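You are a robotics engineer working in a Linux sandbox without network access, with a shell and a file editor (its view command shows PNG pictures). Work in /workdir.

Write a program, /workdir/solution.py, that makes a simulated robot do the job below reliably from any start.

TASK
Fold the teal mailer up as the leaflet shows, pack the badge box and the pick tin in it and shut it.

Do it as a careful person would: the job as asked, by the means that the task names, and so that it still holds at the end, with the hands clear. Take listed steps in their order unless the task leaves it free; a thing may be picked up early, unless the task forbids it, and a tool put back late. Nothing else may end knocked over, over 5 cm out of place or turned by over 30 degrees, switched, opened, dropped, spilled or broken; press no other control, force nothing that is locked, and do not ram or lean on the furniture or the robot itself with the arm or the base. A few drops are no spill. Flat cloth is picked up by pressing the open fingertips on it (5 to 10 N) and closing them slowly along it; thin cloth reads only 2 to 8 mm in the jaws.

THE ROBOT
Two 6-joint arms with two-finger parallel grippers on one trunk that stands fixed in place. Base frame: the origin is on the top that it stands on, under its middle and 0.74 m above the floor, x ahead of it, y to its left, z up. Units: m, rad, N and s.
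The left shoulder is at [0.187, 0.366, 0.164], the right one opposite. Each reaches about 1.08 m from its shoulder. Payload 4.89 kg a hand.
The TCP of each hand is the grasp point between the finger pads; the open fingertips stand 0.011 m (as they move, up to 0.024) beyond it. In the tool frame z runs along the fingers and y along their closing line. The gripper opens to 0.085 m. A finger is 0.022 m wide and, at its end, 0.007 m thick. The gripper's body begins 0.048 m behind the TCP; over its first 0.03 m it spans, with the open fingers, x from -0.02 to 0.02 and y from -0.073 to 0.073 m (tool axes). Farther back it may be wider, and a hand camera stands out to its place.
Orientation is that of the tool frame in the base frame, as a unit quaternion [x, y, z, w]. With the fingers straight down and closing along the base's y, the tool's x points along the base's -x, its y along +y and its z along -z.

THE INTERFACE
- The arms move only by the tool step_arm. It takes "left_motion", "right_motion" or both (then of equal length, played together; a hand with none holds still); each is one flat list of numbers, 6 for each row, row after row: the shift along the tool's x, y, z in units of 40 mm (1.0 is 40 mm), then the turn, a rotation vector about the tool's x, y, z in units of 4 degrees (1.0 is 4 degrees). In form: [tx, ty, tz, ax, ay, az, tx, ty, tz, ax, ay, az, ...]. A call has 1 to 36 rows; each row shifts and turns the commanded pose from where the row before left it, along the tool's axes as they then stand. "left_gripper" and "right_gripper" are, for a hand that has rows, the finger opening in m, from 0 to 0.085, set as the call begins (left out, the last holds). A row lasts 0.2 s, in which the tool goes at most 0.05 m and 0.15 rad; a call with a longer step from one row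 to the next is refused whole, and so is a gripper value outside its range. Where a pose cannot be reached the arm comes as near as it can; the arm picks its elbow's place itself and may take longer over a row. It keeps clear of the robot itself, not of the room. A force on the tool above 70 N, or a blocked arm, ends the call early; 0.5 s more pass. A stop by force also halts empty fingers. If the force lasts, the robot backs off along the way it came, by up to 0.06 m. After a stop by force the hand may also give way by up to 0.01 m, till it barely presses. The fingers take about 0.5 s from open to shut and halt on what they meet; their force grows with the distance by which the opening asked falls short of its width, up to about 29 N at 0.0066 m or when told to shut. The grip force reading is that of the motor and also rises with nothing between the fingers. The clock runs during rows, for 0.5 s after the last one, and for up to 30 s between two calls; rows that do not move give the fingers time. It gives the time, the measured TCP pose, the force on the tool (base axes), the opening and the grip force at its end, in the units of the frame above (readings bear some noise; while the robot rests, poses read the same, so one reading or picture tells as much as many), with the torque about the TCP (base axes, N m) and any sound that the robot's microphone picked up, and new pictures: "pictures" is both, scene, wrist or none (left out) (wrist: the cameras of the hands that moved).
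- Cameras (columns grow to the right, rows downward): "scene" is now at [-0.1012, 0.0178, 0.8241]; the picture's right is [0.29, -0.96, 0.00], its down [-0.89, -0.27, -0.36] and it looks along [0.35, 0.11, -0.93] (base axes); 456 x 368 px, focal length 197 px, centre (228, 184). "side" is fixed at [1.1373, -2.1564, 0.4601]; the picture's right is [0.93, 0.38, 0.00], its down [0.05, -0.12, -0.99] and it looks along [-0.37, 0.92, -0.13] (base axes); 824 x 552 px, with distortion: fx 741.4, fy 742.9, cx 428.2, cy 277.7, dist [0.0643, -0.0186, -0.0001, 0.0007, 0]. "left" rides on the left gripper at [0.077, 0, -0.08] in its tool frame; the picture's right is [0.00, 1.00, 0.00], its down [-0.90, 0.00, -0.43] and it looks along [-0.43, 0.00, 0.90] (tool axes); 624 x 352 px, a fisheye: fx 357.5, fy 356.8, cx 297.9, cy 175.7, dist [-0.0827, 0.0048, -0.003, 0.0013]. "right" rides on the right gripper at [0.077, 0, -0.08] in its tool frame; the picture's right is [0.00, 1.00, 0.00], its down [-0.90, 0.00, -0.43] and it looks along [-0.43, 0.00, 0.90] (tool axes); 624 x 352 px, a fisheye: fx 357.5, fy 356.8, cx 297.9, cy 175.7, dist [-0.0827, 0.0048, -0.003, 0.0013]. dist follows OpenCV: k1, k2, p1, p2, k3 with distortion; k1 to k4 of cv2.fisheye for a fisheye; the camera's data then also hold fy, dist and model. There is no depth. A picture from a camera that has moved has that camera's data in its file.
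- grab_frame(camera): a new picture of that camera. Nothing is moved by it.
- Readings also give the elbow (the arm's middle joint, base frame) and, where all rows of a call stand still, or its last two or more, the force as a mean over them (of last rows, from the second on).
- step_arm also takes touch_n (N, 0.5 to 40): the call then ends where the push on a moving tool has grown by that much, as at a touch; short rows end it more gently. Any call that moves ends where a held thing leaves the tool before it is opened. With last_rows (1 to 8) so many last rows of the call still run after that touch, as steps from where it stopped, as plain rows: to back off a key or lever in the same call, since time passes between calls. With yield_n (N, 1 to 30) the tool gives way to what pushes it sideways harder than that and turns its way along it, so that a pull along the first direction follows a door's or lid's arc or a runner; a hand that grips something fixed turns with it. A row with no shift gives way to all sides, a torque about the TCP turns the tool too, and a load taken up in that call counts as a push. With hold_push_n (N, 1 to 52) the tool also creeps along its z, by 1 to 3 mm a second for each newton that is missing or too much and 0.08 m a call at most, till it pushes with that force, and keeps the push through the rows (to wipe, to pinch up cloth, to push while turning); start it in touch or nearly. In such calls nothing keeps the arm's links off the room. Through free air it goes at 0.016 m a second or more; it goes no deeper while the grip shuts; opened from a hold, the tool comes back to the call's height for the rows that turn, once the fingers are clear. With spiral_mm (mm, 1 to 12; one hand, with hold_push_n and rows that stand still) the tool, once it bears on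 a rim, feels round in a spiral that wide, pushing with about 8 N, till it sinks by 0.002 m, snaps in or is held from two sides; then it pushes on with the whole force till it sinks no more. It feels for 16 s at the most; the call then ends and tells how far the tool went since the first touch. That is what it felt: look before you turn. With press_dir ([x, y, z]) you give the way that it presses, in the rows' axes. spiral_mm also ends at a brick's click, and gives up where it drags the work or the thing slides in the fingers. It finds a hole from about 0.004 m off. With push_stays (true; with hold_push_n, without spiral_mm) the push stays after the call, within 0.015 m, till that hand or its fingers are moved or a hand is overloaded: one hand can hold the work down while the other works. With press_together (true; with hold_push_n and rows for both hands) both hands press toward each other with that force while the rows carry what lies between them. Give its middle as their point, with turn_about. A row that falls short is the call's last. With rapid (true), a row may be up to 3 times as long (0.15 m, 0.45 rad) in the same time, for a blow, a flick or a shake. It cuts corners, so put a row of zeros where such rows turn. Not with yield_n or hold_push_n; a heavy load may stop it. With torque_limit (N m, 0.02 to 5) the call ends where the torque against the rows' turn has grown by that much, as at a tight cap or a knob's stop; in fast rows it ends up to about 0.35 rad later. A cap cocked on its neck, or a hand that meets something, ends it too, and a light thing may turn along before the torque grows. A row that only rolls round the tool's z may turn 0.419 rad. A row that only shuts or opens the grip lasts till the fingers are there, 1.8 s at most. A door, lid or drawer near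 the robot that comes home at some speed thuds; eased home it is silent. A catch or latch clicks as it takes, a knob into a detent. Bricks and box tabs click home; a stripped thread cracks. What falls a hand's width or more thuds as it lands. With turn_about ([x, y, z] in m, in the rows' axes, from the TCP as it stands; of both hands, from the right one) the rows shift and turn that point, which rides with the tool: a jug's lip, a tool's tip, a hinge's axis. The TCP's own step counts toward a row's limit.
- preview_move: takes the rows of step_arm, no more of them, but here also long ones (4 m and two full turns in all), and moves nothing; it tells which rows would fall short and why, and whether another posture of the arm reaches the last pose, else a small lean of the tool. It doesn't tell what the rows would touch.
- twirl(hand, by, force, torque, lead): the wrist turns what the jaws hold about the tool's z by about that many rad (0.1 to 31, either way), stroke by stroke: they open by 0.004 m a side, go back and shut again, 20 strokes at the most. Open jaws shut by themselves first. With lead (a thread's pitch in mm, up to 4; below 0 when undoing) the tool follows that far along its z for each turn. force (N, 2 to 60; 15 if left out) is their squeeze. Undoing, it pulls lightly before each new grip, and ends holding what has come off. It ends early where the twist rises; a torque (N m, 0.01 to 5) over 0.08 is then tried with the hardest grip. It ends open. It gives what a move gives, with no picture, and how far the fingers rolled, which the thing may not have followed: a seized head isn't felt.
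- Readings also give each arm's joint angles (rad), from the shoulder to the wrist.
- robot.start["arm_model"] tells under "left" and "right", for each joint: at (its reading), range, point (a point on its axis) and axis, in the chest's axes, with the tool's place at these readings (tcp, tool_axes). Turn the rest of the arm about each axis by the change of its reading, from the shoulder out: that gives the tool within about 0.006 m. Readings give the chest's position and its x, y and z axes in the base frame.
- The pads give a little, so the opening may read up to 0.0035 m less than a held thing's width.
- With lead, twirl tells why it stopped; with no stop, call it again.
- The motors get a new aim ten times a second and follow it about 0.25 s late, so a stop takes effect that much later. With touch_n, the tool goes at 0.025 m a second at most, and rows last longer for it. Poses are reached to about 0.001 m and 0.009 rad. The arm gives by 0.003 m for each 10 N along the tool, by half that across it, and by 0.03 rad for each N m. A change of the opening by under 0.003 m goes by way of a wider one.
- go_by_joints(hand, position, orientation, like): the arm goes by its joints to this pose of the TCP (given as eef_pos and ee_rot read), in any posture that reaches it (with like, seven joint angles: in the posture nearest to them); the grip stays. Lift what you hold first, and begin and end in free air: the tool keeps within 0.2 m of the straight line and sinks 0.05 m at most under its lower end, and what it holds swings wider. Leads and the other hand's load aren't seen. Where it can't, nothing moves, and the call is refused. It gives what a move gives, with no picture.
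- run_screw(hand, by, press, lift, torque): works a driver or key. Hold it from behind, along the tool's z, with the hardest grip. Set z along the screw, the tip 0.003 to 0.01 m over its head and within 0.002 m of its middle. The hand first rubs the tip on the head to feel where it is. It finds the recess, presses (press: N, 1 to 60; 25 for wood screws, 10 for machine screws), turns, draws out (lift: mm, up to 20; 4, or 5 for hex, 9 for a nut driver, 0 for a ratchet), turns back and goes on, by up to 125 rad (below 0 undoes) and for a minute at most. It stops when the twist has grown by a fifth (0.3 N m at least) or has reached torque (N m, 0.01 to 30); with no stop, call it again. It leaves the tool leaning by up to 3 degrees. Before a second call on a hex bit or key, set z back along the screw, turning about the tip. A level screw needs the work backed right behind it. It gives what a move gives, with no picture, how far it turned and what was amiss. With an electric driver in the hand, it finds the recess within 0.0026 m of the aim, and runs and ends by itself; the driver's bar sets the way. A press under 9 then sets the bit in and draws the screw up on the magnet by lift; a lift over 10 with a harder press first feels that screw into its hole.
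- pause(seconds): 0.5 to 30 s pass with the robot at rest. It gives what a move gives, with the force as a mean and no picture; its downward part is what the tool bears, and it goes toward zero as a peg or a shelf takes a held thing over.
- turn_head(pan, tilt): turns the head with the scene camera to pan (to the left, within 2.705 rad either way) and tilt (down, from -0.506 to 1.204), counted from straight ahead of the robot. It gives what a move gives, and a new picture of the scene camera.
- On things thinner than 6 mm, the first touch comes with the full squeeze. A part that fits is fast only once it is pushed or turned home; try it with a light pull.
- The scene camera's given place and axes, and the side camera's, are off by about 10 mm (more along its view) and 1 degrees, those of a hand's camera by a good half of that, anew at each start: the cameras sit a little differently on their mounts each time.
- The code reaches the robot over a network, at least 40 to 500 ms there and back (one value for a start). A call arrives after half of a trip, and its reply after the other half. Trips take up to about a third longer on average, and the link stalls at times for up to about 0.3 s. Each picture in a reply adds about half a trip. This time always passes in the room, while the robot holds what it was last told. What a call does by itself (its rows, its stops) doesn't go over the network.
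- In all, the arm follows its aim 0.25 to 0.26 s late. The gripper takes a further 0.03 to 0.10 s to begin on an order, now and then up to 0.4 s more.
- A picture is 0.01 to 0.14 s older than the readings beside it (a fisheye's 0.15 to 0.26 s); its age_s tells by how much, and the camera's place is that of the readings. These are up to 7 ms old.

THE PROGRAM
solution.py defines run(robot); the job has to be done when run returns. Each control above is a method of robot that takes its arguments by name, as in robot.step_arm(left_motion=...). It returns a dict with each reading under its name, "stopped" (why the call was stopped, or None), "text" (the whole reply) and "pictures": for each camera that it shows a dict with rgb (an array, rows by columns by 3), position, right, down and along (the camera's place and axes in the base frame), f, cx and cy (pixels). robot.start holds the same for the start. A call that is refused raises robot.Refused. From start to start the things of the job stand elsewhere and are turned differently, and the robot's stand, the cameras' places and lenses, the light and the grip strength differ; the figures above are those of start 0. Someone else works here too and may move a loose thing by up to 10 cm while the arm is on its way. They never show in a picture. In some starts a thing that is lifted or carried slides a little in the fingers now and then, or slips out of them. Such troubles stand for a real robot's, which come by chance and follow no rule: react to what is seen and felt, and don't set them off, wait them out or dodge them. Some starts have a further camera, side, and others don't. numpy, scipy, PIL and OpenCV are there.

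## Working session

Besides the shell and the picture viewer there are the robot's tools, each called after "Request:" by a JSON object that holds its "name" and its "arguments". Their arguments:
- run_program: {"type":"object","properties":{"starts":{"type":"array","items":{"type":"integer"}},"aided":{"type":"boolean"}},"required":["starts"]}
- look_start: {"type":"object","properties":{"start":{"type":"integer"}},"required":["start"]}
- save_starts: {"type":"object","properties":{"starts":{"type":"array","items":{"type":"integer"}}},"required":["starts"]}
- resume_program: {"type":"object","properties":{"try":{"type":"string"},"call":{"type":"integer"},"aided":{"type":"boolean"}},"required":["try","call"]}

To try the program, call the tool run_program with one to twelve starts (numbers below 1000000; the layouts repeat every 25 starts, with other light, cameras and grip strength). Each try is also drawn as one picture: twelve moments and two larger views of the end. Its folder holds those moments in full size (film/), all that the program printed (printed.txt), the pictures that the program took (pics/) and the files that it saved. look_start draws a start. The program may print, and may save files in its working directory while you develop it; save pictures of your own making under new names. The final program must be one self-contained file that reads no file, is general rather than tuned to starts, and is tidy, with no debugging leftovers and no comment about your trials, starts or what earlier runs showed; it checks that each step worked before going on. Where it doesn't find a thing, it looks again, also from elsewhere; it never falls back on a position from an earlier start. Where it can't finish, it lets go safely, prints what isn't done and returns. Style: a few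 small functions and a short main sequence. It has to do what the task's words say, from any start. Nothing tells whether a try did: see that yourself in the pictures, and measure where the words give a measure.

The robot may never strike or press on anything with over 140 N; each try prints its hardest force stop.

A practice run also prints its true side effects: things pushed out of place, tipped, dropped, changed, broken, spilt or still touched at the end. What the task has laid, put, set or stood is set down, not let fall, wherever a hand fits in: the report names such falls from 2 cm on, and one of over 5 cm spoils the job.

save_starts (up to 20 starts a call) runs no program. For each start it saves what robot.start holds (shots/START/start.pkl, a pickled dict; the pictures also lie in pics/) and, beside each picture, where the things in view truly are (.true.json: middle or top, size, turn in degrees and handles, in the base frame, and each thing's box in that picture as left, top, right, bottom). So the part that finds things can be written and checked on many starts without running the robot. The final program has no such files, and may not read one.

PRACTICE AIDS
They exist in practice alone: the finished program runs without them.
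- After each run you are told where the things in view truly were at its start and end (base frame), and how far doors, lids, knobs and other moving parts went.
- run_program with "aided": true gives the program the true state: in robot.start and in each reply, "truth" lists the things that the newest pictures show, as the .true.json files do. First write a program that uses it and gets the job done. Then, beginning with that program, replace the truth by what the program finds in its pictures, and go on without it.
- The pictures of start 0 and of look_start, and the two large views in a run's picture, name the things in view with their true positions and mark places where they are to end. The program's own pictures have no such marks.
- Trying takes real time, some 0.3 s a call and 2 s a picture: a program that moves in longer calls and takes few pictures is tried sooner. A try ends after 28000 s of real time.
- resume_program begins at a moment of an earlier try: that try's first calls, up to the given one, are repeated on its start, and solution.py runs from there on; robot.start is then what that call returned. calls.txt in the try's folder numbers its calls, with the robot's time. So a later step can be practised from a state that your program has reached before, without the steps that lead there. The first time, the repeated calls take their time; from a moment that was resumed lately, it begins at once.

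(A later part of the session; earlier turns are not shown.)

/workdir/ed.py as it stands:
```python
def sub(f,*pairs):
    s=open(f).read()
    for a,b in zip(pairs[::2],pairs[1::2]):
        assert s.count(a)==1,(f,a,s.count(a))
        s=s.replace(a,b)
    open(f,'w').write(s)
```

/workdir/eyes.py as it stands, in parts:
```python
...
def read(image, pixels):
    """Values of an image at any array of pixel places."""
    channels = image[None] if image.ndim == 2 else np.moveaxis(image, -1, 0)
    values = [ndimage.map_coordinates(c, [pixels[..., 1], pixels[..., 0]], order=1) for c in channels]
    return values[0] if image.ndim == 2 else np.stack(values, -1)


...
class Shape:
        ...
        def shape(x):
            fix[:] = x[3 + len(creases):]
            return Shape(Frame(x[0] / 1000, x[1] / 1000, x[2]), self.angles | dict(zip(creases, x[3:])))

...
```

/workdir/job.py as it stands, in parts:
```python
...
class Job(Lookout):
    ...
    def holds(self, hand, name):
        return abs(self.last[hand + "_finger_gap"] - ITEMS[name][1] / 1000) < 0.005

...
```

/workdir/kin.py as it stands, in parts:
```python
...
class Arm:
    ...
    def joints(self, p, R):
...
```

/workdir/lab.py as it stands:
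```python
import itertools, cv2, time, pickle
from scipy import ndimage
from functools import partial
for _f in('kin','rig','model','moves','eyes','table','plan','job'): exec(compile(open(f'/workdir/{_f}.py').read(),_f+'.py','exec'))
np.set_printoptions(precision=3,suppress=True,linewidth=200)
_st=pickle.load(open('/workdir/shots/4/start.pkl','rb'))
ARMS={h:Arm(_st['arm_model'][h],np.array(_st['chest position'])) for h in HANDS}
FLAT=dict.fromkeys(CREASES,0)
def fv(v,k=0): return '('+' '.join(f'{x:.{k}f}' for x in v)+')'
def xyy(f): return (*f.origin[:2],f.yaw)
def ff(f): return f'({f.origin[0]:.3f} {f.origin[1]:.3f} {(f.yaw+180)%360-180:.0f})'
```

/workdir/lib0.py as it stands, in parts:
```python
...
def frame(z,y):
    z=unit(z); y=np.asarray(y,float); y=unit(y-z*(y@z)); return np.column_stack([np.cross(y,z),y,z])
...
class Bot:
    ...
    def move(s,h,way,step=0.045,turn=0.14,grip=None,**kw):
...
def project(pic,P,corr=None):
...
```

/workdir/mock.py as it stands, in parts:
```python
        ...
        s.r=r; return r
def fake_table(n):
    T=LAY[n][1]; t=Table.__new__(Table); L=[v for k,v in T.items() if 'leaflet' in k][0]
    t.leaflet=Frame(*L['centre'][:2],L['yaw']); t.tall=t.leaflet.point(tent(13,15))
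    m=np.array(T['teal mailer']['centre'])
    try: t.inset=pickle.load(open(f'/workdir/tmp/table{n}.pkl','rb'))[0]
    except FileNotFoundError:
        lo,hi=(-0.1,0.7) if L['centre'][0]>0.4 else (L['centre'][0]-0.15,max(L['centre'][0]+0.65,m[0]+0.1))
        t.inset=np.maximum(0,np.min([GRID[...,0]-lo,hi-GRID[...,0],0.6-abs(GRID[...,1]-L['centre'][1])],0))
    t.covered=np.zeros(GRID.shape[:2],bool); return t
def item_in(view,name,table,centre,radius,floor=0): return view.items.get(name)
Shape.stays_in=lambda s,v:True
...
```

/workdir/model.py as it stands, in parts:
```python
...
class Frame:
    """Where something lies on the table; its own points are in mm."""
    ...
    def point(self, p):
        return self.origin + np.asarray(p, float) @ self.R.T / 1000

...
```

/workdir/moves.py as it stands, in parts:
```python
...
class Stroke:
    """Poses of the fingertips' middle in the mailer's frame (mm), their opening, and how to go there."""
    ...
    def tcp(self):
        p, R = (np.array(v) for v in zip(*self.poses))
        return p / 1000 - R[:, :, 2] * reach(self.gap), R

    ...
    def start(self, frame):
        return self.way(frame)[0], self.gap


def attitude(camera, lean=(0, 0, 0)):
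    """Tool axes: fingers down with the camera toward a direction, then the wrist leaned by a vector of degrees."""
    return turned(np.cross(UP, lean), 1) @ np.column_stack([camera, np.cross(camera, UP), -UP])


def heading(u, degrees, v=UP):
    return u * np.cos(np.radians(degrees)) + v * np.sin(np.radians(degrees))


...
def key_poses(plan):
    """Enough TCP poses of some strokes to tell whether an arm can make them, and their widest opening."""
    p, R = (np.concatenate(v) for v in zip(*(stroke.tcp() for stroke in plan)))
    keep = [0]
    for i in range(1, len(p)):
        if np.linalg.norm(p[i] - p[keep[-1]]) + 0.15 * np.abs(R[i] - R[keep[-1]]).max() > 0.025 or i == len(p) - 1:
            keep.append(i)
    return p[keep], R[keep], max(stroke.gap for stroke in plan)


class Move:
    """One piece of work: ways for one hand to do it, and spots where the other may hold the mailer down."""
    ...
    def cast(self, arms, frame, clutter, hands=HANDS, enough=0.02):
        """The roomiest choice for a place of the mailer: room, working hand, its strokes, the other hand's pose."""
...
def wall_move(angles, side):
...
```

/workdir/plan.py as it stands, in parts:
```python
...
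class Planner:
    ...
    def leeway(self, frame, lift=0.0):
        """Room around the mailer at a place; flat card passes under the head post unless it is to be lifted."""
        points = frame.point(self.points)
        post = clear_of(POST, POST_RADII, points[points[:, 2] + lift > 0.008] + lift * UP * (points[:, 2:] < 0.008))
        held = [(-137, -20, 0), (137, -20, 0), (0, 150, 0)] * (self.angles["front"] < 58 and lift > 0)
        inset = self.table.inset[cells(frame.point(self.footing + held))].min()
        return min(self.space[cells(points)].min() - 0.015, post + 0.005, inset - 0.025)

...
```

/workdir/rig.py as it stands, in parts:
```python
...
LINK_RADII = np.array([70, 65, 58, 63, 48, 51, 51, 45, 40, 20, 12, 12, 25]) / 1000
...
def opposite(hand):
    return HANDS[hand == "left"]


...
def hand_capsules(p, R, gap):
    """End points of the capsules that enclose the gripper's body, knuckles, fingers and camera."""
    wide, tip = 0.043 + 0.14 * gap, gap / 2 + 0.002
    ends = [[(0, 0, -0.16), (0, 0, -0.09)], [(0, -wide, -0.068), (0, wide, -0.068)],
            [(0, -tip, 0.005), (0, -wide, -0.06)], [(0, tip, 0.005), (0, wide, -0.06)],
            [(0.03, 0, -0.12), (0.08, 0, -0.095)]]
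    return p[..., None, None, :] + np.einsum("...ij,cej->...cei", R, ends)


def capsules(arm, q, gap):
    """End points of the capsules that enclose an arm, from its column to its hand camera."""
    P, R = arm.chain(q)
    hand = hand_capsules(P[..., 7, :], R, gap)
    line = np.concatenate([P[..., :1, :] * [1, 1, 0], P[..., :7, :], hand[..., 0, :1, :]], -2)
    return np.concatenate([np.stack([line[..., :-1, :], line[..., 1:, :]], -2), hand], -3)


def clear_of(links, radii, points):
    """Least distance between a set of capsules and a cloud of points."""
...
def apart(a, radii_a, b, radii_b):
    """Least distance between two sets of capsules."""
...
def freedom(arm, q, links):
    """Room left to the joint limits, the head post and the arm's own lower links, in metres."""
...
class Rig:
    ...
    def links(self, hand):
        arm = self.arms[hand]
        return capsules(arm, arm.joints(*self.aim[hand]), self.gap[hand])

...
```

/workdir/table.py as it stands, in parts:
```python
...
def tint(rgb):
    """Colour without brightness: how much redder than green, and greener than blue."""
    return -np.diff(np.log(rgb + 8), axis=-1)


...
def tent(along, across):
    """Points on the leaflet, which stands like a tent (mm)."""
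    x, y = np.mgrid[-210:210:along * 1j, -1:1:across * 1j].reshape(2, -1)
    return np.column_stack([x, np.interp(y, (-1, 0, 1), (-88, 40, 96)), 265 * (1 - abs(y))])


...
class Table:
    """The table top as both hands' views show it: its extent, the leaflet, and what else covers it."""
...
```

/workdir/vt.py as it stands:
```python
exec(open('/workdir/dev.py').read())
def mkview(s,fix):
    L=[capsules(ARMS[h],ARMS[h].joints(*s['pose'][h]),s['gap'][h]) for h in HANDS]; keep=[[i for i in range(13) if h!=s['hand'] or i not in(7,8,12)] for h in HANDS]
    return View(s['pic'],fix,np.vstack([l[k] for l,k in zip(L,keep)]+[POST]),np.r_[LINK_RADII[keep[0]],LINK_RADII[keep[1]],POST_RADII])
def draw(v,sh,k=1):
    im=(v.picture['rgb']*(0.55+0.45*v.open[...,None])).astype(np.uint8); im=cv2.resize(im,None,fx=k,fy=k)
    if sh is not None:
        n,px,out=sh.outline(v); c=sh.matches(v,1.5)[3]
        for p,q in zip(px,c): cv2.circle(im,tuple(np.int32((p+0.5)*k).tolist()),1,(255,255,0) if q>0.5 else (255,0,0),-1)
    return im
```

```bash
cd /workdir; export OMP_NUM_THREADS=1 OPENBLAS_NUM_THREADS=1; python - <<'E'
exec(open('/workdir/lab.py').read()); exec(open('vt.py').read().split('\n',1)[1])
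import lib0
L=pickle.load(open('tmp/layouts.pkl','rb'))
print([k for k,v in L[4][1].items() if 'moves' not in v])
for n in (4,9,11,19,20):
    S=pickle.load(open(f'runs/073_start{n}/shots.pkl','rb')); t0=time.time()
    V={h:[mkview(s,np.zeros(6)) for s in S if s['hand']==h and s['tag']=='survey'] for h in HANDS}
    t=Table(*V.values()); c=GRID[t.inset>0]; print(n,'leaflet',t.leaflet and ff(t.leaflet),'table',fv(c.min(0)[:2],2),fv(c.max(0)[:2],2),'tealest',t.tealest[:2],L[n][1]['teal mailer']['centre'][:2],t.covered.sum(),round(time.time()-t0,1))
    pickle.dump((t.inset,t.leaflet and xyy(t.leaflet)),open(f'tmp/table{n}.pkl','wb'))
for n in range(25):
    st=pickle.load(open(f'shots/{n}/start.pkl','rb')); p=st['pictures']['scene']; px=lib0.project(p,GRID); t=read(tint(cv2.GaussianBlur(p['rgb'].astype(np.float32),(0,0),1)),px)
    st_=(abs(GRID - [0.1, 0, 0]) < [0.13, 0.5, 1]).all(-1); near=t[st_][(abs(t[st_]-WOOD)<0.16).all(-1)]; w=(abs(t-np.median(near,0))<[0.05,0.09]).all(-1)
    w=ndimage.binary_opening(w,iterations=2); row=w[:,50:150].mean(1); e=np.flatnonzero((row<0.04)&(GRID[:,0,0]>0.2)); print(n,round(GRID[e[0],0,0],2) if len(e) else None,end='; ')
E
```

```text
['teal mailer', 'badge box', 'teal mailer inside', 'pick tin']
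4 leaflet None table (-0.34 -0.60) (0.47 0.60) tealest [ 0.29 -0.02] [0.301, 0.001] 586 0.4
9 leaflet None table (-0.38 -0.67) (0.32 0.59) tealest [ 0.17 -0.01] [0.165, -0.057] 228 0.3
11 leaflet (0.557 -0.150 -97) table (-0.07 -0.73) (0.74 0.51) tealest [ 0.19 -0.14] [0.058, -0.15] 1014 0.4
19 leaflet (0.210 0.255 67) table (-0.28 -0.53) (0.96 0.87) tealest [0.44 0.01] [0.465, -0.003] 792 0.4
20 leaflet (0.198 0.243 53) table (-0.27 -0.59) (0.90 0.79) tealest [ 0.37 -0.07] [0.369, -0.093] 837 0.4
0 0.37; 1 0.39; 2 0.47; 3 0.32; 4 0.49; 5 0.36; 6 0.41; 7 0.36; 8 0.49; 9 0.32; 10 0.31; 11 0.59; 12 0.35; 13 0.39; 14 0.43; 15 0.37; 16 0.39; 17 0.33; 18 0.6; 19 0.95; 20 0.84; 21 0.44; 22 0.41; 23 0.36; 24 0.33; 
```

```bash
cd /workdir; export OMP_NUM_THREADS=1 OPENBLAS_NUM_THREADS=1; python - <<'E'
from ed import sub
s=open('mock.py').read(); a=s.index('def fake_table'); b=s.index('def item_in')
s=s[:a]+'''EDGE=[.37,.39,.47,.32,.49,.36,.41,.36,.49,.32,.31,.74,.35,.39,.43,.37,.39,.33,.75,0,0,.44,.41,.36,.33]
def fake_table(n):
    t=Table.__new__(Table); L={11:(.55,-.146,-96),18:(.563,-.179,-83)}.get(n,(EDGE[n]-0.68,0,90))
    t.inset=np.maximum(0,np.min([GRID[...,0]-EDGE[n]+0.8,EDGE[n]-0.01-GRID[...,0],0.6-abs(GRID[...,1]-L[1])],0))
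    if n in(19,20): t.inset,L=pickle.load(open(f'/workdir/tmp/table{n}.pkl','rb'))
    t.leaflet=Frame(*L); t.tall=t.leaflet.point(tent(13,15)); t.covered=np.zeros(GRID.shape[:2],bool); return t
'''+s[b:]
open('mock.py','w').write(s)
E
(timeout 550 python mock.py 1 4 > tmp/m1.txt 2>&1 &  timeout 550 python mock.py 1 9 > tmp/m2.txt 2>&1; wait); cat tmp/m1.txt tmp/m2.txt
```

```text
4 an.py", line 64, in prospects
    room = move.cast(self.arms, frame, self.clutter)[0]
           ~~~~~~~~~^^^^^^^^^^^^^^^^^^^^^^^^^^^^^^^^
  File "moves.py", line 282, in cast
    links, room = postures(arms[hand], q, gap, self.standing)
                  ~~~~~~~~^^^^^^^^^^^^^^^^^^^^^^^^^^^^^^^^^^^
  File "moves.py", line 273, in postures
    return links, np.minimum(room, (links[:, BULKY, :, 2].min(-1) - LINK_RADII[BULKY]).min(-1))
                                    ~~~~~~~~~~~~~~~~~~~~~~~~~~~~~~^~~~~~~~~~~~~~~~~~~
ValueError: operands could not be broadcast together with shapes (6,9) (6,) 
 slides 0 robot 33 cpu 1 | (0.301 0.001 112)
9 an.py", line 64, in prospects
    room = move.cast(self.arms, frame, self.clutter)[0]
           ~~~~~~~~~^^^^^^^^^^^^^^^^^^^^^^^^^^^^^^^^
  File "moves.py", line 282, in cast
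    links, room = postures(arms[hand], q, gap, self.standing)
                  ~~~~~~~~^^^^^^^^^^^^^^^^^^^^^^^^^^^^^^^^^^^
  File "moves.py", line 273, in postures
    return links, np.minimum(room, (links[:, BULKY, :, 2].min(-1) - LINK_RADII[BULKY]).min(-1))
                                    ~~~~~~~~~~~~~~~~~~~~~~~~~~~~~~^~~~~~~~~~~~~~~~~~~
ValueError: operands could not be broadcast together with shapes (6,9) (6,) 
 slides 0 robot 39 cpu 1 | (0.165 -0.057 65)
```

```bash
cd /workdir; export OMP_NUM_THREADS=1 OPENBLAS_NUM_THREADS=1; python - <<'E'
from ed import sub
sub('moves.py','(links[:, BULKY, :, 2].min(-1) - LINK_RADII[BULKY]).min(-1)','(links[..., 2].min(-1) - LINK_RADII)[:, BULKY].min(-1)')
E
(timeout 550 python mock.py 1 4 > tmp/m1.txt 2>&1 &  timeout 550 python mock.py 1 9 > tmp/m2.txt 2>&1; wait); cat tmp/m1.txt tmp/m2.txt
```

```text
4 trip(Frame(*place))
  File "plan.py", line 73, in trip
    turn, least = (goal.yaw - self.frame.yaw + 180) % 360 - 180, min(0, self.leeway(self.frame) - 0.002)
                                                                        ~~~~~~~~~~~^^^^^^^^^^^^
  File "plan.py", line 47, in leeway
    post = clear_of(POST, POST_RADII, points[points[:, 2] + lift > 0.008] + lift * UP * (points[:, 2:] < 0.008))
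                                      ~~~~~~~~~~~~~~~~~~~~~~~~~~~~~~~~~~~~^~~~~~~~~~~~~~~~~~~~~~~~~~~~~~~~~~~~~
ValueError: operands could not be broadcast together with shapes (214,3) (409,3) 
 slides 0 robot 248 cpu 9 | (0.301 0.001 112) l8 tuck, r31 back, r28 front, r24 eB-, l41 eF+, r26 eF-,
9 f.trip(Frame(*place))
  File "plan.py", line 73, in trip
    turn, least = (goal.yaw - self.frame.yaw + 180) % 360 - 180, min(0, self.leeway(self.frame) - 0.002)
                                                                        ~~~~~~~~~~~^^^^^^^^^^^^
  File "plan.py", line 47, in leeway
    post = clear_of(POST, POST_RADII, points[points[:, 2] + lift > 0.008] + lift * UP * (points[:, 2:] < 0.008))
                                      ~~~~~~~~~~~~~~~~~~~~~~~~~~~~~~~~~~~~^~~~~~~~~~~~~~~~~~~~~~~~~~~~~~~~~~~~~
ValueError: operands could not be broadcast together with shapes (0,3) (409,3) 
 slides 0 robot 39 cpu 3 | (0.165 -0.057 65)
```

```bash
cd /workdir; export OMP_NUM_THREADS=1 OPENBLAS_NUM_THREADS=1; python - <<'E'
from ed import sub
sub('plan.py','''        points = frame.point(self.points)
        post = clear_of(POST, POST_RADII, points[points[:, 2] + lift > 0.008] + lift * UP * (points[:, 2:] < 0.008))
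''','''        points = np.maximum(frame.point(self.points), [-9, -9, lift])
        post = clear_of(POST, POST_RADII, points[points[:, 2] > 0.008])
''')
E
(timeout 550 python mock.py 1 4 11 > tmp/m1.txt 2>&1 &  timeout 550 python mock.py 1 9 19 > tmp/m2.txt 2>&1; wait); cat tmp/m1.txt tmp/m2.txt
```

```text
4 FAIL there is no place for the mailer where the arms can work on it pending ['wall+', 'wall-'] slides 1 robot 302 cpu 17 | (0.301 0.001 112) l8 tuck, r31 back, r28 front, r24 eB-, l41 eF+, r26 eF-, l116 SLIDE(0.320 0.018 72), l25 eB+,
11 FAIL there is no place for the mailer where the arms can work on it pending ['wall+', 'wall-'] slides 3 robot 365 cpu 30 | (0.058 -0.150 -83) r24 SLIDE(0.173 -0.158 -144)<13s>, r25 tuck, r52 back, l29 front, l30 eB-, l25 eF-, r48 SLIDE(0.251 -0.080 -141), r17 eF+, r52 SLIDE(0.233 0.011 -52), r23 eB+,
9 FAIL there is no place for the mailer where the arms can work on it pending ['wall+', 'wall-'] slides 4 robot 456 cpu 26 | (0.165 -0.057 65) l29 SLIDE(0.189 -0.087 125), r23 tuck, r19 back, r13 front, l25 SLIDE(0.189 -0.119 179), r33 eB-, r21 eF-, r25 SLIDE(0.163 -0.130 -154), r3 eF+, r6 SLIDE(0.049 -0.156 -166), r21 eB+,
19 FAIL there is no place for the mailer where the arms can work on it pending ['wall+', 'wall-'] slides 2 robot 408 cpu 42 | (0.465 -0.003 73) r65 SLIDE(0.465 -0.024 12)<24s>, l21 tuck, l48 back, r4 front, r23 eB-, r33 eF+, l24 eF-, l56 SLIDE(0.448 -0.022 9), r21 eB+,
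```

```bash
cd /workdir; export OMP_NUM_THREADS=1 OPENBLAS_NUM_THREADS=1; cat >> lab.py <<'E'
def why(move,frame,plans=None):
    for h in HANDS:
        for i,(p,R,gap) in enumerate(move.keys):
            if plans and i not in plans: continue
            A=ARMS[h]; q=A.joints(frame.point(p*1000),frame.R@R); L=capsules(A,q,gap); card=move.standing
            lim=np.minimum(q-A.range[:,0],A.range[:,1]-q); low=(L[...,2].min(-1)-LINK_RADII)[:,BULKY].min(-1); cd=clear_of(L[:,3:8],LINK_RADII[3:8],frame.point(card[card[:,2]>70]))
            print(h,i,'nan',np.isnan(q).any(1).sum(),'lim',np.degrees(np.nanmin(lim,0)).round(),'jump',np.degrees(np.nanmax(abs(np.diff(q,axis=0)))).round(),'post %.0f own %.0f low %.0f@%d card %.0f'%(1000*np.nanmin(apart(L[:,2:],LINK_RADII[2:],POST,POST_RADII)),1000*np.nanmin(apart(L[:,6:],LINK_RADII[6:],L[:,:3],LINK_RADII[:3])),1000*np.nanmin(low),np.nanargmin(low),1000*np.nanmin(cd)))
EARS=FLAT|{'front':75,'back':75,'lid':3,'tuck':12}|{w+' ear'+m:86 for w in('front','back') for m in'+-'}
E
python - <<'E'
exec(open('/workdir/lab.py').read())
m=wall_move(EARS,1); print(len(m.holds.poses)); f=Frame(0.30,0.05,71); why(m,f); print(m.cast(ARMS,f,np.zeros((0,3)))[:2])
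E
```

```text
9
left 0 nan 0 lim [128.  63.  25. 139.  78.  50.] jump 63.0 post 140 own 149 low 40@19 card 75
left 1 nan 0 lim [128.  63.  25. 139.  78.  62.] jump 117.0 post 105 own 149 low 68@19 card 75
right 0 nan 0 lim [105.  53.  42. 123.  78.   1.] jump 87.0 post 85 own 275 low 40@19 card 75
right 1 nan 0 lim [105.  53.  42. 123.  78. 102.] jump 93.0 post 85 own 275 low 68@19 card 75
(0.0, None)
```

```bash
cd /workdir; export OMP_NUM_THREADS=1 OPENBLAS_NUM_THREADS=1; sed -n '/^class Move/,/^def tuck_move/p;/^def wall_move/,/^def wing_move/p' tmp/moves_v3.py; python - <<'E'
exec(open('/workdir/lab.py').read())
for A in (EARS,EARS|{'front':85,'back':85}):
  m=wall_move(A,1); print(len(m.holds.poses)); 
  for p,R in m.holds.poses[:9]: print(fv(p),fv(R[:,0],1),fv(-R[:,2],2))
E
```

```text
class Move:
    """One piece of work: ways for one hand to do it, and spots where the other may hold the mailer down."""

    def __init__(self, plans, spots=(), angles=None, later=(), margin=0.004):
        raised = lambda shapes: np.array([p for shape in shapes for p in surface(shape) if p[2] > 8]).reshape(-1, 3)
        self.plans, self.holds = plans, None
        self.keys = [[(*(v[[0, len(v) // 2, -1]] for v in s.tcp()), s.gap) for s in plan] for plan in plans]
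        self.standing, self.swept = raised([angles or {}]), raised([(angles or {}) | a for a in ({}, *later)])
        if spots:
            leans = [0 * X] + [heading(X, a, Y) * by for by in (17, 33) for a in range(0, 360, 45)]
            if spots[0][2] > 3:
                leans = [X * np.sign(spots[0][0]) * a + Y * b for a in (0, 12) for b in (0, -17, -33, 17)]
            axes = [attitude(heading(X, a, Y), lean) for lean in leans for a in range(0, 360, 45)]
            holds = Stroke([(spot + UP * (abs(R[2, :2]) @ [11, 6.5]), R) for R in axes for spot in spots])
            card = self.swept[self.swept[:, 2] > spots[0][2] + 5]
            room = clear_of(hand_capsules(*holds.tcp(), 0), LINK_RADII[8:], card / 1000)
            self.holds = Stroke([pose for pose, r in zip(holds.poses, room) if r > min(margin, room.max() - 0.002)])

    def cast(self, arms, frame, clutter, hands=HANDS, enough=0.03):
        """The roomiest choice for a place of the mailer: room, working hand, its strokes, the holding pose."""
        def postures(hand, p, R, gap, card):
            q = arms[hand].joints(frame.point(p * 1000), frame.R @ R)
            links = capsules(arms[hand], q, gap)
            room = np.minimum(freedom(arms[hand], q, links), clear_of(links[:, 3:], LINK_RADII[3:], clutter))
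            room = np.minimum(room, clear_of(links[:, 3:8], LINK_RADII[3:8], frame.point(card[card[:, 2] > 70])))
            return links, np.nan_to_num(room, nan=-1.0), q

        ways = []
        for hand, (plan, keys) in itertools.product(hands, zip(self.plans, self.keys)):
            p, R = (np.concatenate([key[i] for key in keys]) for i in (0, 1))
            links, room, q = postures(hand, p, R, max(key[2] for key in keys), self.standing)
            wraps, other = np.abs(np.diff(q, axis=0)).max() > np.pi, HANDS[hand == "left"]
            if self.holds is None and room.min() > 0:
                idle = capsules(arms[other], arms[other].joints(*aside(other)[-1]), 0.085)
                room = np.minimum(room, apart(links[:, 2:], LINK_RADII[2:], idle, LINK_RADII))
            ways.append((-1.0 if wraps else min(room.min(), enough), hand, plan, links))
        ways.sort(key=lambda way: -way[0])
        if self.holds is None:
            return (*ways[0][:3], None)
        best = (-1.0, None, None, None)
        holders = {hand: postures(hand, *self.holds.tcp(), 0, self.swept) for hand in HANDS}
        for room, hand, plan, links in ways:
            others, free, _ = holders[HANDS[hand == "left"]]
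            fit = np.flatnonzero(free > best[0])
            if room <= max(best[0], 0) or not len(fit):
                continue
            free = np.minimum(free[fit], room)
            for pose in links[::2]:
                free = np.minimum(free, apart(others[fit, 2:], LINK_RADII[2:], pose[2:], LINK_RADII[2:]))
                fit, free = fit[free > max(best[0], -0.01)], free[free > max(best[0], -0.01)]
            if len(fit):
                best = (free.max(), hand, plan, self.holds.poses[fit[free.argmax()]])
        return best


def tuck_move(angles):
def wall_move(angles, side):
    second = angles.get("top" + mark(-side), 0) > 80
    plans = [square_strokes(side, a, angles)[:0 if second else None] + wall_strokes(side, a) + lock_strokes(side, b)
             for a in (1, -1) for b in (1,)]
    return Move(plans, on_wall(-side) if second else [(-side * x, y, 3) for x in (25, 45) for y in (-10, 5)], angles, [{"back": 97, "front": 97}])


def wing_move(angles, side):
9
(-25 5 7) (0.0 -1.0 -0.2) (-0.21 -0.21 0.96)
(-25 5 7) (-0.7 -0.7 -0.2) (-0.00 -0.29 0.96)
(-25 -10 6) (-0.0 -1.0 -0.3) (-0.00 -0.29 0.96)
(-25 5 6) (-0.0 -1.0 -0.3) (-0.00 -0.29 0.96)
(-45 5 5) (-0.7 -0.7 -0.0) (0.21 -0.21 0.96)
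(-25 -10 7) (-0.0 -1.0 -0.2) (0.21 -0.21 0.96)
(-25 5 7) (-0.0 -1.0 -0.2) (0.21 -0.21 0.96)
(-45 -10 7) (-0.0 -1.0 -0.2) (0.21 -0.21 0.96)
(-45 5 7) (-0.0 -1.0 -0.2) (0.21 -0.21 0.96)
10
(-25 5 7) (0.0 -1.0 -0.2) (-0.21 -0.21 0.96)
(-25 5 7) (-0.7 -0.7 -0.2) (-0.00 -0.29 0.96)
(-25 -10 6) (-0.0 -1.0 -0.3) (-0.00 -0.29 0.96)
(-25 5 6) (-0.0 -1.0 -0.3) (-0.00 -0.29 0.96)
(-45 5 6) (-0.0 -1.0 -0.3) (-0.00 -0.29 0.96)
(-45 5 5) (-0.7 -0.7 -0.0) (0.21 -0.21 0.96)
(-25 -10 7) (-0.0 -1.0 -0.2) (0.21 -0.21 0.96)
(-25 5 7) (-0.0 -1.0 -0.2) (0.21 -0.21 0.96)
(-45 -10 7) (-0.0 -1.0 -0.2) (0.21 -0.21 0.96)
```

```bash
cd /workdir; export OMP_NUM_THREADS=1 OPENBLAS_NUM_THREADS=1; cat >> lab.py <<'E'
def pairs(move,frame,top=3):
    out=[]
    for h in HANDS:
        o=ARMS[opposite(h)]; p,R=move.holds.tcp(); qo=o.joints(frame.point(p*1000),frame.R@R); Lo=capsules(o,qo,0); fo=freedom(o,qo,Lo)
        for i,(p,R,gap) in enumerate(move.keys):
            A=ARMS[h]; q=A.joints(frame.point(p*1000),frame.R@R); L=capsules(A,q,gap)
            if freedom(A,q,L).min()<0: continue
            for j in np.flatnonzero(fo>0):
                d=apart(L[:,2:],LINK_RADII[2:],Lo[j,2:],LINK_RADII[2:]); k=d.argmin()
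                c=min(((apart(L[k,a:a+1],LINK_RADII[a:a+1],Lo[j,b:b+1],LINK_RADII[b:b+1]),a,b) for a in range(2,13) for b in range(2,13)))
                out.append((round(1000*d.min()),h,i,'key',k,fv(p[k]*1000),'caps',c[1:],'hold',fv(move.holds.poses[j][0]),fv(move.holds.poses[j][1][:,0],1),fv(-move.holds.poses[j][1][:2,2],2),round(1000*fo[j])))
    for o in sorted(out,reverse=True)[:top]: print(*o)
E
python - <<'E'
exec(open('/workdir/lab.py').read())
m=wall_move(EARS,1)
for f in (Frame(0.30,0.05,71),Frame(0.30,0.0,50),Frame(0.4,0.0,90),Frame(0.25,0.0,0)): print(ff(f)); pairs(m,f)
E
```

```text
(0.300 0.050 71)
-22 left 1 key 33 (61 20 65) caps (9, 9) hold (-25 5 7) (0.0 -1.0 -0.2) (-0.21 -0.21) 113
-22 left 0 key 33 (61 20 65) caps (9, 9) hold (-25 5 7) (0.0 -1.0 -0.2) (-0.21 -0.21) 113
-29 left 0 key 33 (61 20 65) caps (9, 8) hold (-25 5 7) (-0.7 -0.7 -0.2) (-0.00 -0.29) 134
(0.300 0.000 50)
-22 left 1 key 33 (61 20 65) caps (9, 9) hold (-25 5 7) (0.0 -1.0 -0.2) (-0.21 -0.21) 79
-22 left 0 key 33 (61 20 65) caps (9, 9) hold (-25 5 7) (0.0 -1.0 -0.2) (-0.21 -0.21) 79
-29 left 0 key 33 (61 20 65) caps (9, 8) hold (-25 5 7) (-0.7 -0.7 -0.2) (-0.00 -0.29) 111
(0.400 0.000 90)
-22 left 1 key 33 (61 20 65) caps (9, 9) hold (-25 5 7) (0.0 -1.0 -0.2) (-0.21 -0.21) 63
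-22 left 0 key 33 (61 20 65) caps (9, 9) hold (-25 5 7) (0.0 -1.0 -0.2) (-0.21 -0.21) 63
-29 left 0 key 33 (61 20 65) caps (9, 8) hold (-25 5 7) (-0.7 -0.7 -0.2) (-0.00 -0.29) 138
(0.250 0.000 0)
-22 left 1 key 33 (61 20 65) caps (9, 9) hold (-25 5 7) (0.0 -1.0 -0.2) (-0.21 -0.21) 63
-22 left 0 key 33 (61 20 65) caps (9, 9) hold (-25 5 7) (0.0 -1.0 -0.2) (-0.21 -0.21) 63
-24 right 0 key 2 (45 97 215) caps (8, 5) hold (-25 5 7) (0.0 -1.0 -0.2) (-0.21 -0.21) 40
```

```bash
cd /workdir; export OMP_NUM_THREADS=1 OPENBLAS_NUM_THREADS=1; grep -h -A3 "== [wW]all\|== [wW][+-1]" runs/06[5-7]*/printed.txt | cut -c1-150 | head -20; sed -n '/^def lock_strokes/,/^def bend/p' tmp/moves_v3.py | diff - <(sed -n '/^def lock_strokes/,/^def bend/p' moves.py); diff <(sed -n '/^def hand_capsules/,/^def clear_of/p' tmp/rig_v3.py) <(sed -n '/^def hand_capsules/,/^def clear_of/p' rig.py); python - <<'E'
exec(open('/workdir/lab.py').read())
m=wall_move(EARS,1); p,R,g=m.keys[0]
for k in range(26,len(p)): print(k,fv(p[k]*1000),fv(R[k][:,0],1),fv(-R[k][:2,2],2))
E
```

```text
== w+ 18 left 1 ('(-25 5 9)', '(-0.39 -0.39)')
H r (-25 5 8) g0 F(-6 8 42)  
0 l (45 106 244) g0 F(-1 -1 0) B=87 
1 l (59 -75 45) g0 F(0 -2 0)  
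--
== w+ 6 left 0 ('(-45 5 6)', '(-0.21 -0.21)')
H r (-45 4 5) g0 F(-7 6 41)  
0 l (44 106 244) g0 F(-1 -0 0) B=87 
1 l (59 -73 45) g0 F(-0 -0 0)  
--
== w- 30 right 0 ('(80 -35 64)', '(-0.00 -0.29)')
H l (79 -35 61) g0 F(4 9 42) t+=90 
0 r (-224 -1 4) g0 F(0 -0 0) i+=89 
1 r (-220 -0 1) g0 F(1 0 0)  
26 (73 -3 79) (1.0 0.0 0.0) (-0.00 -0.14)
27 (110 -3 153) (1.0 0.0 -0.2) (0.17 -0.14)
28 (138 6 155) (0.2 0.9 0.3) (0.53 -0.34)
29 (123 6 63) (0.2 0.9 0.3) (0.53 -0.34)
30 (98 6 65) (0.2 0.9 0.3) (0.53 -0.34)
31 (75 6 77) (0.2 0.9 0.3) (0.53 -0.34)
32 (68 9 75) (0.1 0.9 0.5) (0.22 -0.50)
33 (61 20 65) (0.0 0.7 0.7) (-0.00 -0.73)
34 (80 18 46) (0.0 0.7 0.7) (-0.00 -0.73)
35 (80 18 109) (0.0 0.7 0.7) (-0.00 -0.73)
```

```bash
cd /workdir; export OMP_NUM_THREADS=1 OPENBLAS_NUM_THREADS=1; python - <<'E'
from ed import sub
sub('rig.py','''    wide, tip = 0.043 + 0.14 * gap, gap / 2 + 0.002
    ends = [[(0, 0, -0.16), (0, 0, -0.09)], [(0, -wide, -0.068), (0, wide, -0.068)],
            [(0, -tip, 0.005), (0, -wide, -0.06)], [(0, tip, 0.005), (0, wide, -0.06)],
            [(0.03, 0, -0.12), (0.08, 0, -0.095)]]
    return p[..., None, None, :] + np.einsum("...ij,cej->...cei", R, ends)
''','''    shut = np.array([[(0, 0, -160), (0, 0, -90)], [(0, -43, -68), (0, 43, -68)], [(0, -2, 5), (0, -43, -60)],
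                     [(0, 2, 5), (0, 43, -60)], [(30, 0, -120), (80, 0, -95)]]) / 1000
    spread = np.multiply.outer([[0, 0], [-0.14, 0.14], [-0.5, -0.14], [0.5, 0.14], [0, 0]], (0, 1, 0))
    return p[..., None, None, :] + np.einsum("...ij,...cej->...cei", R, shut + np.multiply.outer(gap, spread))
''')
sub('moves.py','''    """Enough TCP poses of some strokes to tell whether an arm can make them, and their widest opening."""
    p, R = (np.concatenate(v) for v in zip(*(stroke.tcp() for stroke in plan)))
''','''    """Enough TCP poses and openings of some strokes to tell whether an arm can make them."""
    p, R, gap = (np.concatenate(v) for v in zip(*((*s.tcp(), [s.gap] * len(s.poses)) for s in plan)))
''','return p[keep], R[keep], max(stroke.gap for stroke in plan)','return p[keep], R[keep], gap[keep]')
exec(open('/workdir/lab.py').read())
for A in (EARS,EARS|{'front':85,'back':85}):
  m=wall_move(A,1); p,R,g=m.keys[0]; W=hand_capsules(p,R,g); W=np.concatenate([W,np.stack([p-0.26*R[:,:,2],p-0.16*R[:,:,2]],1)[:,None]],1); out=[]
  for x,y,lx,ly,c in itertools.product((-25,-35,-45,-55),(-15,-5,5,15),(0,-8,-15,-25),(-8,-15,-25,-33),range(0,360,45)):
    Rr=attitude(heading(X,c,Y),lx*X+ly*Y); H=hand_capsules(*Stroke([(np.array([x,y,3+abs(Rr[2,:2])@[11,6.5]]),Rr)]).tcp(),0)
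    a=clear_of(H,LINK_RADII[8:],m.standing/1000)[0]; b=clear_of(H,LINK_RADII[8:],m.swept/1000)[0]; w=apart(W,np.r_[LINK_RADII[8:],0.045],H[0],LINK_RADII[8:]).min()
    out.append((round(1000*min(b,w)),x,y,lx,ly,c,round(a*1000),round(b*1000),round(w*1000)))
  for o in sorted(out)[::-1][:12]: print(o)
  print([o for o in out if o[1:5]==(-45,5,-15,-15)])
E
```

```text
(5, -35, 5, -15, -15, 225, 7, 5, 8)
(5, -35, -5, -15, -8, 225, 7, 5, 6)
(4, -45, 5, -8, -15, 225, 6, 4, 7)
(3, -25, 5, -25, -15, 225, 3, 3, 12)
(3, -25, -5, -25, -8, 225, 3, 3, 12)
(3, -45, -5, -8, -8, 225, 7, 3, 6)
(3, -55, 5, 0, -15, 225, 5, 3, 7)
(2, -25, 15, -25, -25, 225, 4, 2, 16)
(2, -45, 15, -15, -15, 270, 2, 2, 3)
(2, -45, 5, -15, -8, 270, 2, 2, 4)
(2, -45, -5, -15, -8, 225, 2, 2, 15)
(1, -25, 15, -25, -15, 270, 4, 4, 1)
[(-15, -45, 5, -15, -15, 0, 6, -9, -15), (-14, -45, 5, -15, -15, 45, 0, -14, 16), (-17, -45, 5, -15, -15, 90, -4, -17, 0), (-14, -45, 5, -15, -15, 135, -6, -14, 25), (-9, -45, 5, -15, -15, 180, 6, -9, 26), (0, -45, 5, -15, -15, 225, 0, 0, 16), (-4, -45, 5, -15, -15, 270, -4, -4, 0), (-10, -45, 5, -15, -15, 315, -6, -10, 16)]
(6, -25, 5, -25, -15, 225, 8, 6, 12)
(5, -25, -5, -25, -8, 225, 7, 5, 12)
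(5, -35, 5, -15, -15, 225, 10, 5, 8)
(5, -35, -5, -15, -8, 225, 9, 5, 6)
(4, -45, 5, -8, -15, 225, 8, 4, 7)
(3, -45, -5, -8, -8, 225, 7, 3, 6)
(3, -55, 5, 0, -15, 225, 5, 3, 7)
(2, -25, 15, -25, -25, 225, 6, 2, 16)
(2, -45, 5, -15, -15, 225, 2, 2, 16)
(2, -45, -5, -15, -8, 225, 2, 2, 15)
(1, -35, 15, -15, -25, 225, 6, 1, 12)
(1, -35, 5, -25, -15, 225, 1, 1, 21)
[(-15, -45, 5, -15, -15, 0, -1, -9, -15), (-14, -45, 5, -15, -15, 45, 2, -14, 16), (-17, -45, 5, -15, -15, 90, -14, -17, 0), (-14, -45, 5, -15, -15, 135, -4, -14, 25), (-9, -45, 5, -15, -15, 180, -1, -9, 26), (2, -45, 5, -15, -15, 225, 2, 2, 16), (-6, -45, 5, -15, -15, 270, -6, -6, 0), (-10, -45, 5, -15, -15, 315, -4, -10, 16)]
```

```bash
cd /workdir; export OMP_NUM_THREADS=1 OPENBLAS_NUM_THREADS=1; python - <<'E'
from ed import sub
sub('moves.py','for by in (17, 33) for a','for by in (12, 21, 33) for a','''[(-side * x, y, 3) for x in (25, 45) for y in (-10, 5)]
    return Move(plans, spots, angles, [{"back": 97, "front": 97}])''','''[(-side * x, y, 3) for x in (25, 35, 45) for y in (-5, 5)]
    return Move(plans, spots, angles, [{"back": 97, "front": 97}], 0.004 * second)''')
exec(open('/workdir/lab.py').read())
m=wall_move(EARS,1); print(len(m.holds.poses))
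for f in (Frame(0.30,0.05,71),Frame(0.25,0.0,50),Frame(0.4,0.0,90)): print(ff(f)); pairs(m,f)
t=time.time()
for x in (0.15,0.2,0.25,0.3,0.4):
  for y in (-0.1,0,0.1):
    print(x,y,' '.join('%3s'%(round(1000*m.cast(ARMS,Frame(x,y,a),np.zeros((0,3)))[0]) or '.') for a in range(-180,180,15)))
print((time.time()-t)/15/24)
E
```

```text
55
(0.300 0.050 71)
16 left 1 key 33 (61 20 65) caps (9, 9) hold (-45 5 7) (-0.7 -0.7 -0.4) (-0.25 -0.25) 98
16 left 0 key 33 (61 20 65) caps (9, 9) hold (-45 5 7) (-0.7 -0.7 -0.4) (-0.25 -0.25) 98
7 left 1 key 33 (61 20 65) caps (9, 9) hold (-35 5 7) (-0.7 -0.7 -0.4) (-0.25 -0.25) 103
(0.250 0.000 50)
16 left 1 key 33 (61 20 65) caps (9, 9) hold (-45 5 7) (-0.7 -0.7 -0.4) (-0.25 -0.25) 46
16 left 0 key 33 (61 20 65) caps (9, 9) hold (-45 5 7) (-0.7 -0.7 -0.4) (-0.25 -0.25) 46
7 left 1 key 33 (61 20 65) caps (9, 9) hold (-35 5 7) (-0.7 -0.7 -0.4) (-0.25 -0.25) 51
(0.400 0.000 90)
16 left 1 key 33 (61 20 65) caps (9, 9) hold (-45 5 7) (-0.7 -0.7 -0.4) (-0.25 -0.25) 129
16 left 0 key 33 (61 20 65) caps (9, 9) hold (-45 5 7) (-0.7 -0.7 -0.4) (-0.25 -0.25) 129
7 left 1 key 33 (61 20 65) caps (9, 9) hold (-35 5 7) (-0.7 -0.7 -0.4) (-0.25 -0.25) 129
0.15 -0.1   .   .   .   .   .   .   .   .   .   .   .   .   3   2   .   .   .   .   .   .   .   .   .   .
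0.15 0   .   .   .   .   .   .   .   .   .   .   .   .   .   .   .  14  16   8   .   .   .   .   .   .
0.15 0.1   .   .   .   .   .   .   .   .   .   .   .   .   .   .   .   4   3   .   .   .   .   .   .   .
0.2 -0.1   .   .   .   .   .   .   .   .   .   .   .   .   4   2   2   2   2   .   .   .   .   .   .   .
0.2 0   .   .   .   .   .   .   .   .   .   .   .   .   2   7  16  16  16  16   .   .   .   .   .   .
0.2 0.1   .   .   .   .   .   .   .   .   3   .   .   .   .   2  16  16  16  16   .   .   .   .   .   .
0.25 -0.1   .   .   .   .   .   .   .   .   .   .   .   .   8   2   2   6  14  16  16   .   .   .   .   .
0.25 0   .   .   .   .   .   .   .   .   .   .   3   .  16  16  16  16  16  16   7   .   .   .   .   .
0.25 0.1   .   .   .   .   .   .   .   3   .   .  11   7   3  16  16  16  16  16   7   .   .   .   .   .
0.3 -0.1   .   8   .   .   .   .   .   .   .   .   5  16  16  11  11  16  16  16  16  16   3  16   .   .
0.3 0   .   .   .   .   .   .   .   .   .   6  16   3  16  16  16  16  16  16  16   .   .   .   .   .
0.3 0.1   .   .   .   .   .   .  11  11   .   .  16  16   7  16  16  16  16  16  16   .   .   .   .   .
0.4 -0.1   .   8   .   .   .   .   .   .  16  16  16  12  16  16  16  16  16  16  16  16  16  16   .   .
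0.4 0   .   .  13   .   .   .  16   .   .  16  16  16  16  16  16  16  16  16  16  16   .   .   .   .
0.4 0.1   .   .   1  16  16  16  16  16   .   .  16  16  15  16  16  16  16  16  16  16   .   .   .   .
0.007435990704430475
```

```bash
cd /workdir; export OMP_NUM_THREADS=1 OPENBLAS_NUM_THREADS=1; (timeout 570 python mock.py 1 4 11 20 0 1 2 3 5 > tmp/m1.txt 2>&1 &  timeout 570 python mock.py 1 9 19 18 10 17 6 7 8 > tmp/m2.txt 2>&1; wait); cat tmp/m1.txt tmp/m2.txt | cut -c1-700
```

```text
Breaking off: 
Breaking off: 
Breaking off: 
Breaking off: 
Breaking off: 
Breaking off: 
Breaking off: 
Breaking off: 
Breaking off: 
Breaking off: 
Breaking off: 
Breaking off: 
Breaking off: 
Breaking off: 
Breaking off: 
Breaking off: 
Breaking off: 
Breaking off: 
Breaking off: 
Breaking off: 
4 LOOP slides 1 robot 1291 cpu 153 | (0.301 0.001 112) l8 tuck, r31 back, r28 front, r24 eB-, l41 eF+, r26 eF-, l116 SLIDE(0.357 0.031 77), l27 eB+, l16 wall+, r20 wall-, [STUCK the arms did not get to their places] pack, [STUCK the arms did not get to their places] pack, [STUCK the arms did not get to their places] pack, [STUCK the arms did not get to their places] pack, [STUCK the arms did not get to their places] pack, [STUCK the arms did not get to their places] pack, [STUCK the arms did not get to their places] pack, [STUCK the arms did not get to their places] pack, [STUCK the arms did not get to their places] pack, [STUCK the arms did not get to their places] pack, [STUCK the arms did
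Breaking off: 
Breaking off: 
Breaking off: 
Breaking off: 
Breaking off: 
Breaking off: 
Breaking off: 
Breaking off: 
Breaking off: 
Breaking off: 
Breaking off: 
Breaking off: 
Breaking off: 
Breaking off: 
Breaking off: 
Breaking off: 
Breaking off: 
Breaking off: 
11 LOOP slides 3 robot 1493 cpu 115 | (0.058 -0.150 -83) r24 SLIDE(0.173 -0.158 -144)<17s>, r25 tuck, r49 back, l19 front, l30 eB-, l25 eF-, r29 SLIDE(0.169 -0.125 -154), r4 eF+, r29 SLIDE(0.293 -0.160 108), l27 eB+, l16 wall+, r33 wall-, [STUCK the arms did not get to their places] pack, [STUCK the arms did not get to their places] pack, [STUCK the arms did not get to their places] pack, [STUCK the arms did not get to their places] pack, [STUCK the arms did not get to their places] pack, [STUCK the arms did not get to their places] pack, [STUCK the arms did not get to their places] pack, [STUCK the arms did not get to their places] pack, [STUCK the arms did not get to their places] pack, [S
Breaking off: 
Breaking off: 
Breaking off: 
Breaking off: 
Breaking off: 
Breaking off: 
Breaking off: 
Breaking off: 
Breaking off: 
Breaking off: 
Breaking off: 
Breaking off: 
Breaking off: 
Breaking off: 
Breaking off: 
Breaking off: 
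Breaking off: 
Breaking off: 
Breaking off: 
Breaking off: 
20 LOOP slides 2 robot 1323 cpu 163 | (0.369 -0.093 24) r65 SLIDE(0.411 -0.115 29)<33s>, r28 tuck, l49 back, r10 front, r19 [STUCK the arms did not get to their places] eB+, r25 eF-, r2 eF+, l34 SLIDE(0.439 -0.041 -17), r14 eB-, r16 wall+, r18 wall-, [STUCK the arms did not get to their places] pack, [STUCK the arms did not get to their places] pack, [STUCK the arms did not get to their places] pack, [STUCK the arms did not get to their places] pack, [STUCK the arms did not get to their places] pack, [STUCK the arms did not get to their places] pack, [STUCK the arms did not get to their places] pack, [STUCK the arms did not get to their places] pack, [STUCK the arms did not get to their plac
Breaking off: 
Breaking off: 
Breaking off: 
Breaking off: 
Breaking off: 
Breaking off: 
Breaking off: 
Breaking off: 
Breaking off: 
Breaking off: 
Breaking off: 
Breaking off: 
Breaking off: 
Breaking off: 
Breaking off: 
Breaking off: 
Breaking off: 
Breaking off: 
0 LOOP slides 3 robot 1388 cpu 74 | (0.263 0.006 72) l44 SLIDE(0.231 0.066 57)<14s>, l25 tuck, l18 back, r37 front, l28 eB+, l17 eF+, r21 eF-, l81 SLIDE(0.238 0.064 115), r21 eB-, r16 wall-, l85 SLIDE(0.241 0.073 83), l19 wall+, [STUCK the arms did not get to their places] pack, [STUCK the arms did not get to their places] pack, [STUCK the arms did not get to their places] pack, [STUCK the arms did not get to their places] pack, [STUCK the arms did not get to their places] pack, [STUCK the arms did not get to their places] pack, [STUCK the arms did not get to their places] pack, [STUCK the arms did not get to their places] pack, [STUCK the arms did not get to their places] pack, [STUCK the a
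Breaking off: 
Breaking off: 
Breaking off: 
Breaking off: 
Breaking off: 
Breaking off: 
Breaking off: 
Breaking off: 
Breaking off: 
Breaking off: 
Breaking off: 
Breaking off: 
Breaking off: 
Breaking off: 
Breaking off: 
Breaking off: 
Breaking off: 
9 LOOP slides 4 robot 1477 cpu 138 | (0.165 -0.057 65) l29 SLIDE(0.202 -0.085 120), r33 tuck, r21 back, r20 front, l81 SLIDE(0.179 0.014 130), r30 eB-, l8 eF+, r21 eF-, l78 SLIDE(0.175 -0.039 54), l19 eB+, l12 wall+, l53 SLIDE(0.190 -0.006 104), r20 wall-, [STUCK the arms did not get to their places] pack, [STUCK the arms did not get to their places] pack, [STUCK the arms did not get to their places] pack, [STUCK the arms did not get to their places] pack, [STUCK the arms did not get to their places] pack, [STUCK the arms did not get to their places] pack, [STUCK the arms did not get to their places] pack, [STUCK the arms did not get to their places] pack, [STUCK the arms did not get to thei
Breaking off: 
Breaking off: 
Breaking off: 
Breaking off: 
Breaking off: 
Breaking off: 
Breaking off: 
Breaking off: 
Breaking off: 
Breaking off: 
Breaking off: 
Breaking off: 
Breaking off: 
Breaking off: 
Breaking off: 
Breaking off: 
Breaking off: 
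Breaking off: 
Breaking off: 
19 LOOP slides 2 robot 1367 cpu 78 | (0.465 -0.003 73) r65 SLIDE(0.452 -0.025 15)<34s>, r24 tuck, l48 back, r11 front, r12 eB-, r24 eF+, l22 eF-, l61 SLIDE(0.443 -0.048 -13)<13s>, r26 eB+, r16 wall+, r11 wall-, [STUCK the arms did not get to their places] pack, [STUCK the arms did not get to their places] pack, [STUCK the arms did not get to their places] pack, [STUCK the arms did not get to their places] pack, [STUCK the arms did not get to their places] pack, [STUCK the arms did not get to their places] pack, [STUCK the arms did not get to their places] pack, [STUCK the arms did not get to their places] pack, [STUCK the arms did not get to their places] pack, [STUCK the arms did not get to
Breaking off: 
Breaking off: 
Breaking off: 
Breaking off: 
Breaking off: 
Breaking off: 
Breaking off: 
Breaking off: 
Breaking off: 
Breaking off: 
Breaking off: 
Breaking off: 
Breaking off: 
Breaking off: 
Breaking off: 
Breaking off: 
Breaking off: 
Breaking off: 
18 LOOP slides 3 robot 1426 cpu 73 | (0.111 -0.192 -118) l22 SLIDE(0.166 -0.164 -145)<24s>, r52 tuck, r48 back, l20 front, l27 eB-, l26 eF-, r9 SLIDE(0.072 -0.152 -164), r7 eB+, r8 eF+, r15 SLIDE(0.274 -0.180 121), r16 wall-, l28 wall+, [STUCK the arms did not get to their places] pack, [STUCK the arms did not get to their places] pack, [STUCK the arms did not get to their places] pack, [STUCK the arms did not get to their places] pack, [STUCK the arms did not get to their places] pack, [STUCK the arms did not get to their places] pack, [STUCK the arms did not get to their places] pack, [STUCK the arms did not get to their places] pack, [STUCK the arms did not get to their places] pack, [STU
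10 FAIL there is no place for the mailer where the arms can work on it pending ['tuck'] slides 0 robot 32 cpu 9 | (0.193 -0.048 66)
Breaking off: 
Breaking off: 
Breaking off: 
Breaking off: 
Breaking off: 
Breaking off: 
Breaking off: 
Breaking off: 
Breaking off: 
Breaking off: 
Breaking off: 
Breaking off: 
Breaking off: 
Breaking off: 
Breaking off: 
Breaking off: 
Breaking off: 
Breaking off: 
17 LOOP slides 3 robot 1289 cpu 61 | (0.173 -0.079 118) l24 SLIDE(0.207 -0.087 125), r20 tuck, r17 back, r19 front, r7 eB-, l20 eF+, r16 eF-, l108 SLIDE(0.182 -0.037 54), l21 eB+, l14 wall+, l55 SLIDE(0.195 -0.016 103), r18 wall-, [STUCK the arms did not get to their places] pack, [STUCK the arms did not get to their places] pack, [STUCK the arms did not get to their places] pack, [STUCK the arms did not get to their places] pack, [STUCK the arms did not get to their places] pack, [STUCK the arms did not get to their places] pack, [STUCK the arms did not get to their places] pack, [STUCK the arms did not get to their places] pack, [STUCK the arms did not get to their places] pack, [STUCK the
Breaking off: 
Breaking off: 
Breaking off: 
Breaking off: 
Breaking off: 
Breaking off: 
Breaking off: 
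Breaking off: 
Breaking off: 
Breaking off: 
Breaking off: 
Breaking off: 
Breaking off: 
Breaking off: 
Breaking off: 
Breaking off: 
Breaking off: 
Breaking off: 
Breaking off: 
Breaking off: 
6 LOOP slides 1 robot 1310 cpu 170 | (0.266 0.124 79) l23 tuck, l19 back, r30 front, l84 SLIDE(0.291 0.131 67)<16s>, l27 eB+, r15 eB-, l15 eF+, r44 eF-, l16 wall+, r21 wall-, [STUCK the arms did not get to their places] pack, [STUCK the arms did not get to their places] pack, [STUCK the arms did not get to their places] pack, [STUCK the arms did not get to their places] pack, [STUCK the arms did not get to their places] pack, [STUCK the arms did not get to their places] pack, [STUCK the arms did not get to their places] pack, [STUCK the arms did not get to their places] pack, [STUCK the arms did not get to their places] pack, [STUCK the arms did not get to their places] pack, [STUCK the arms
```

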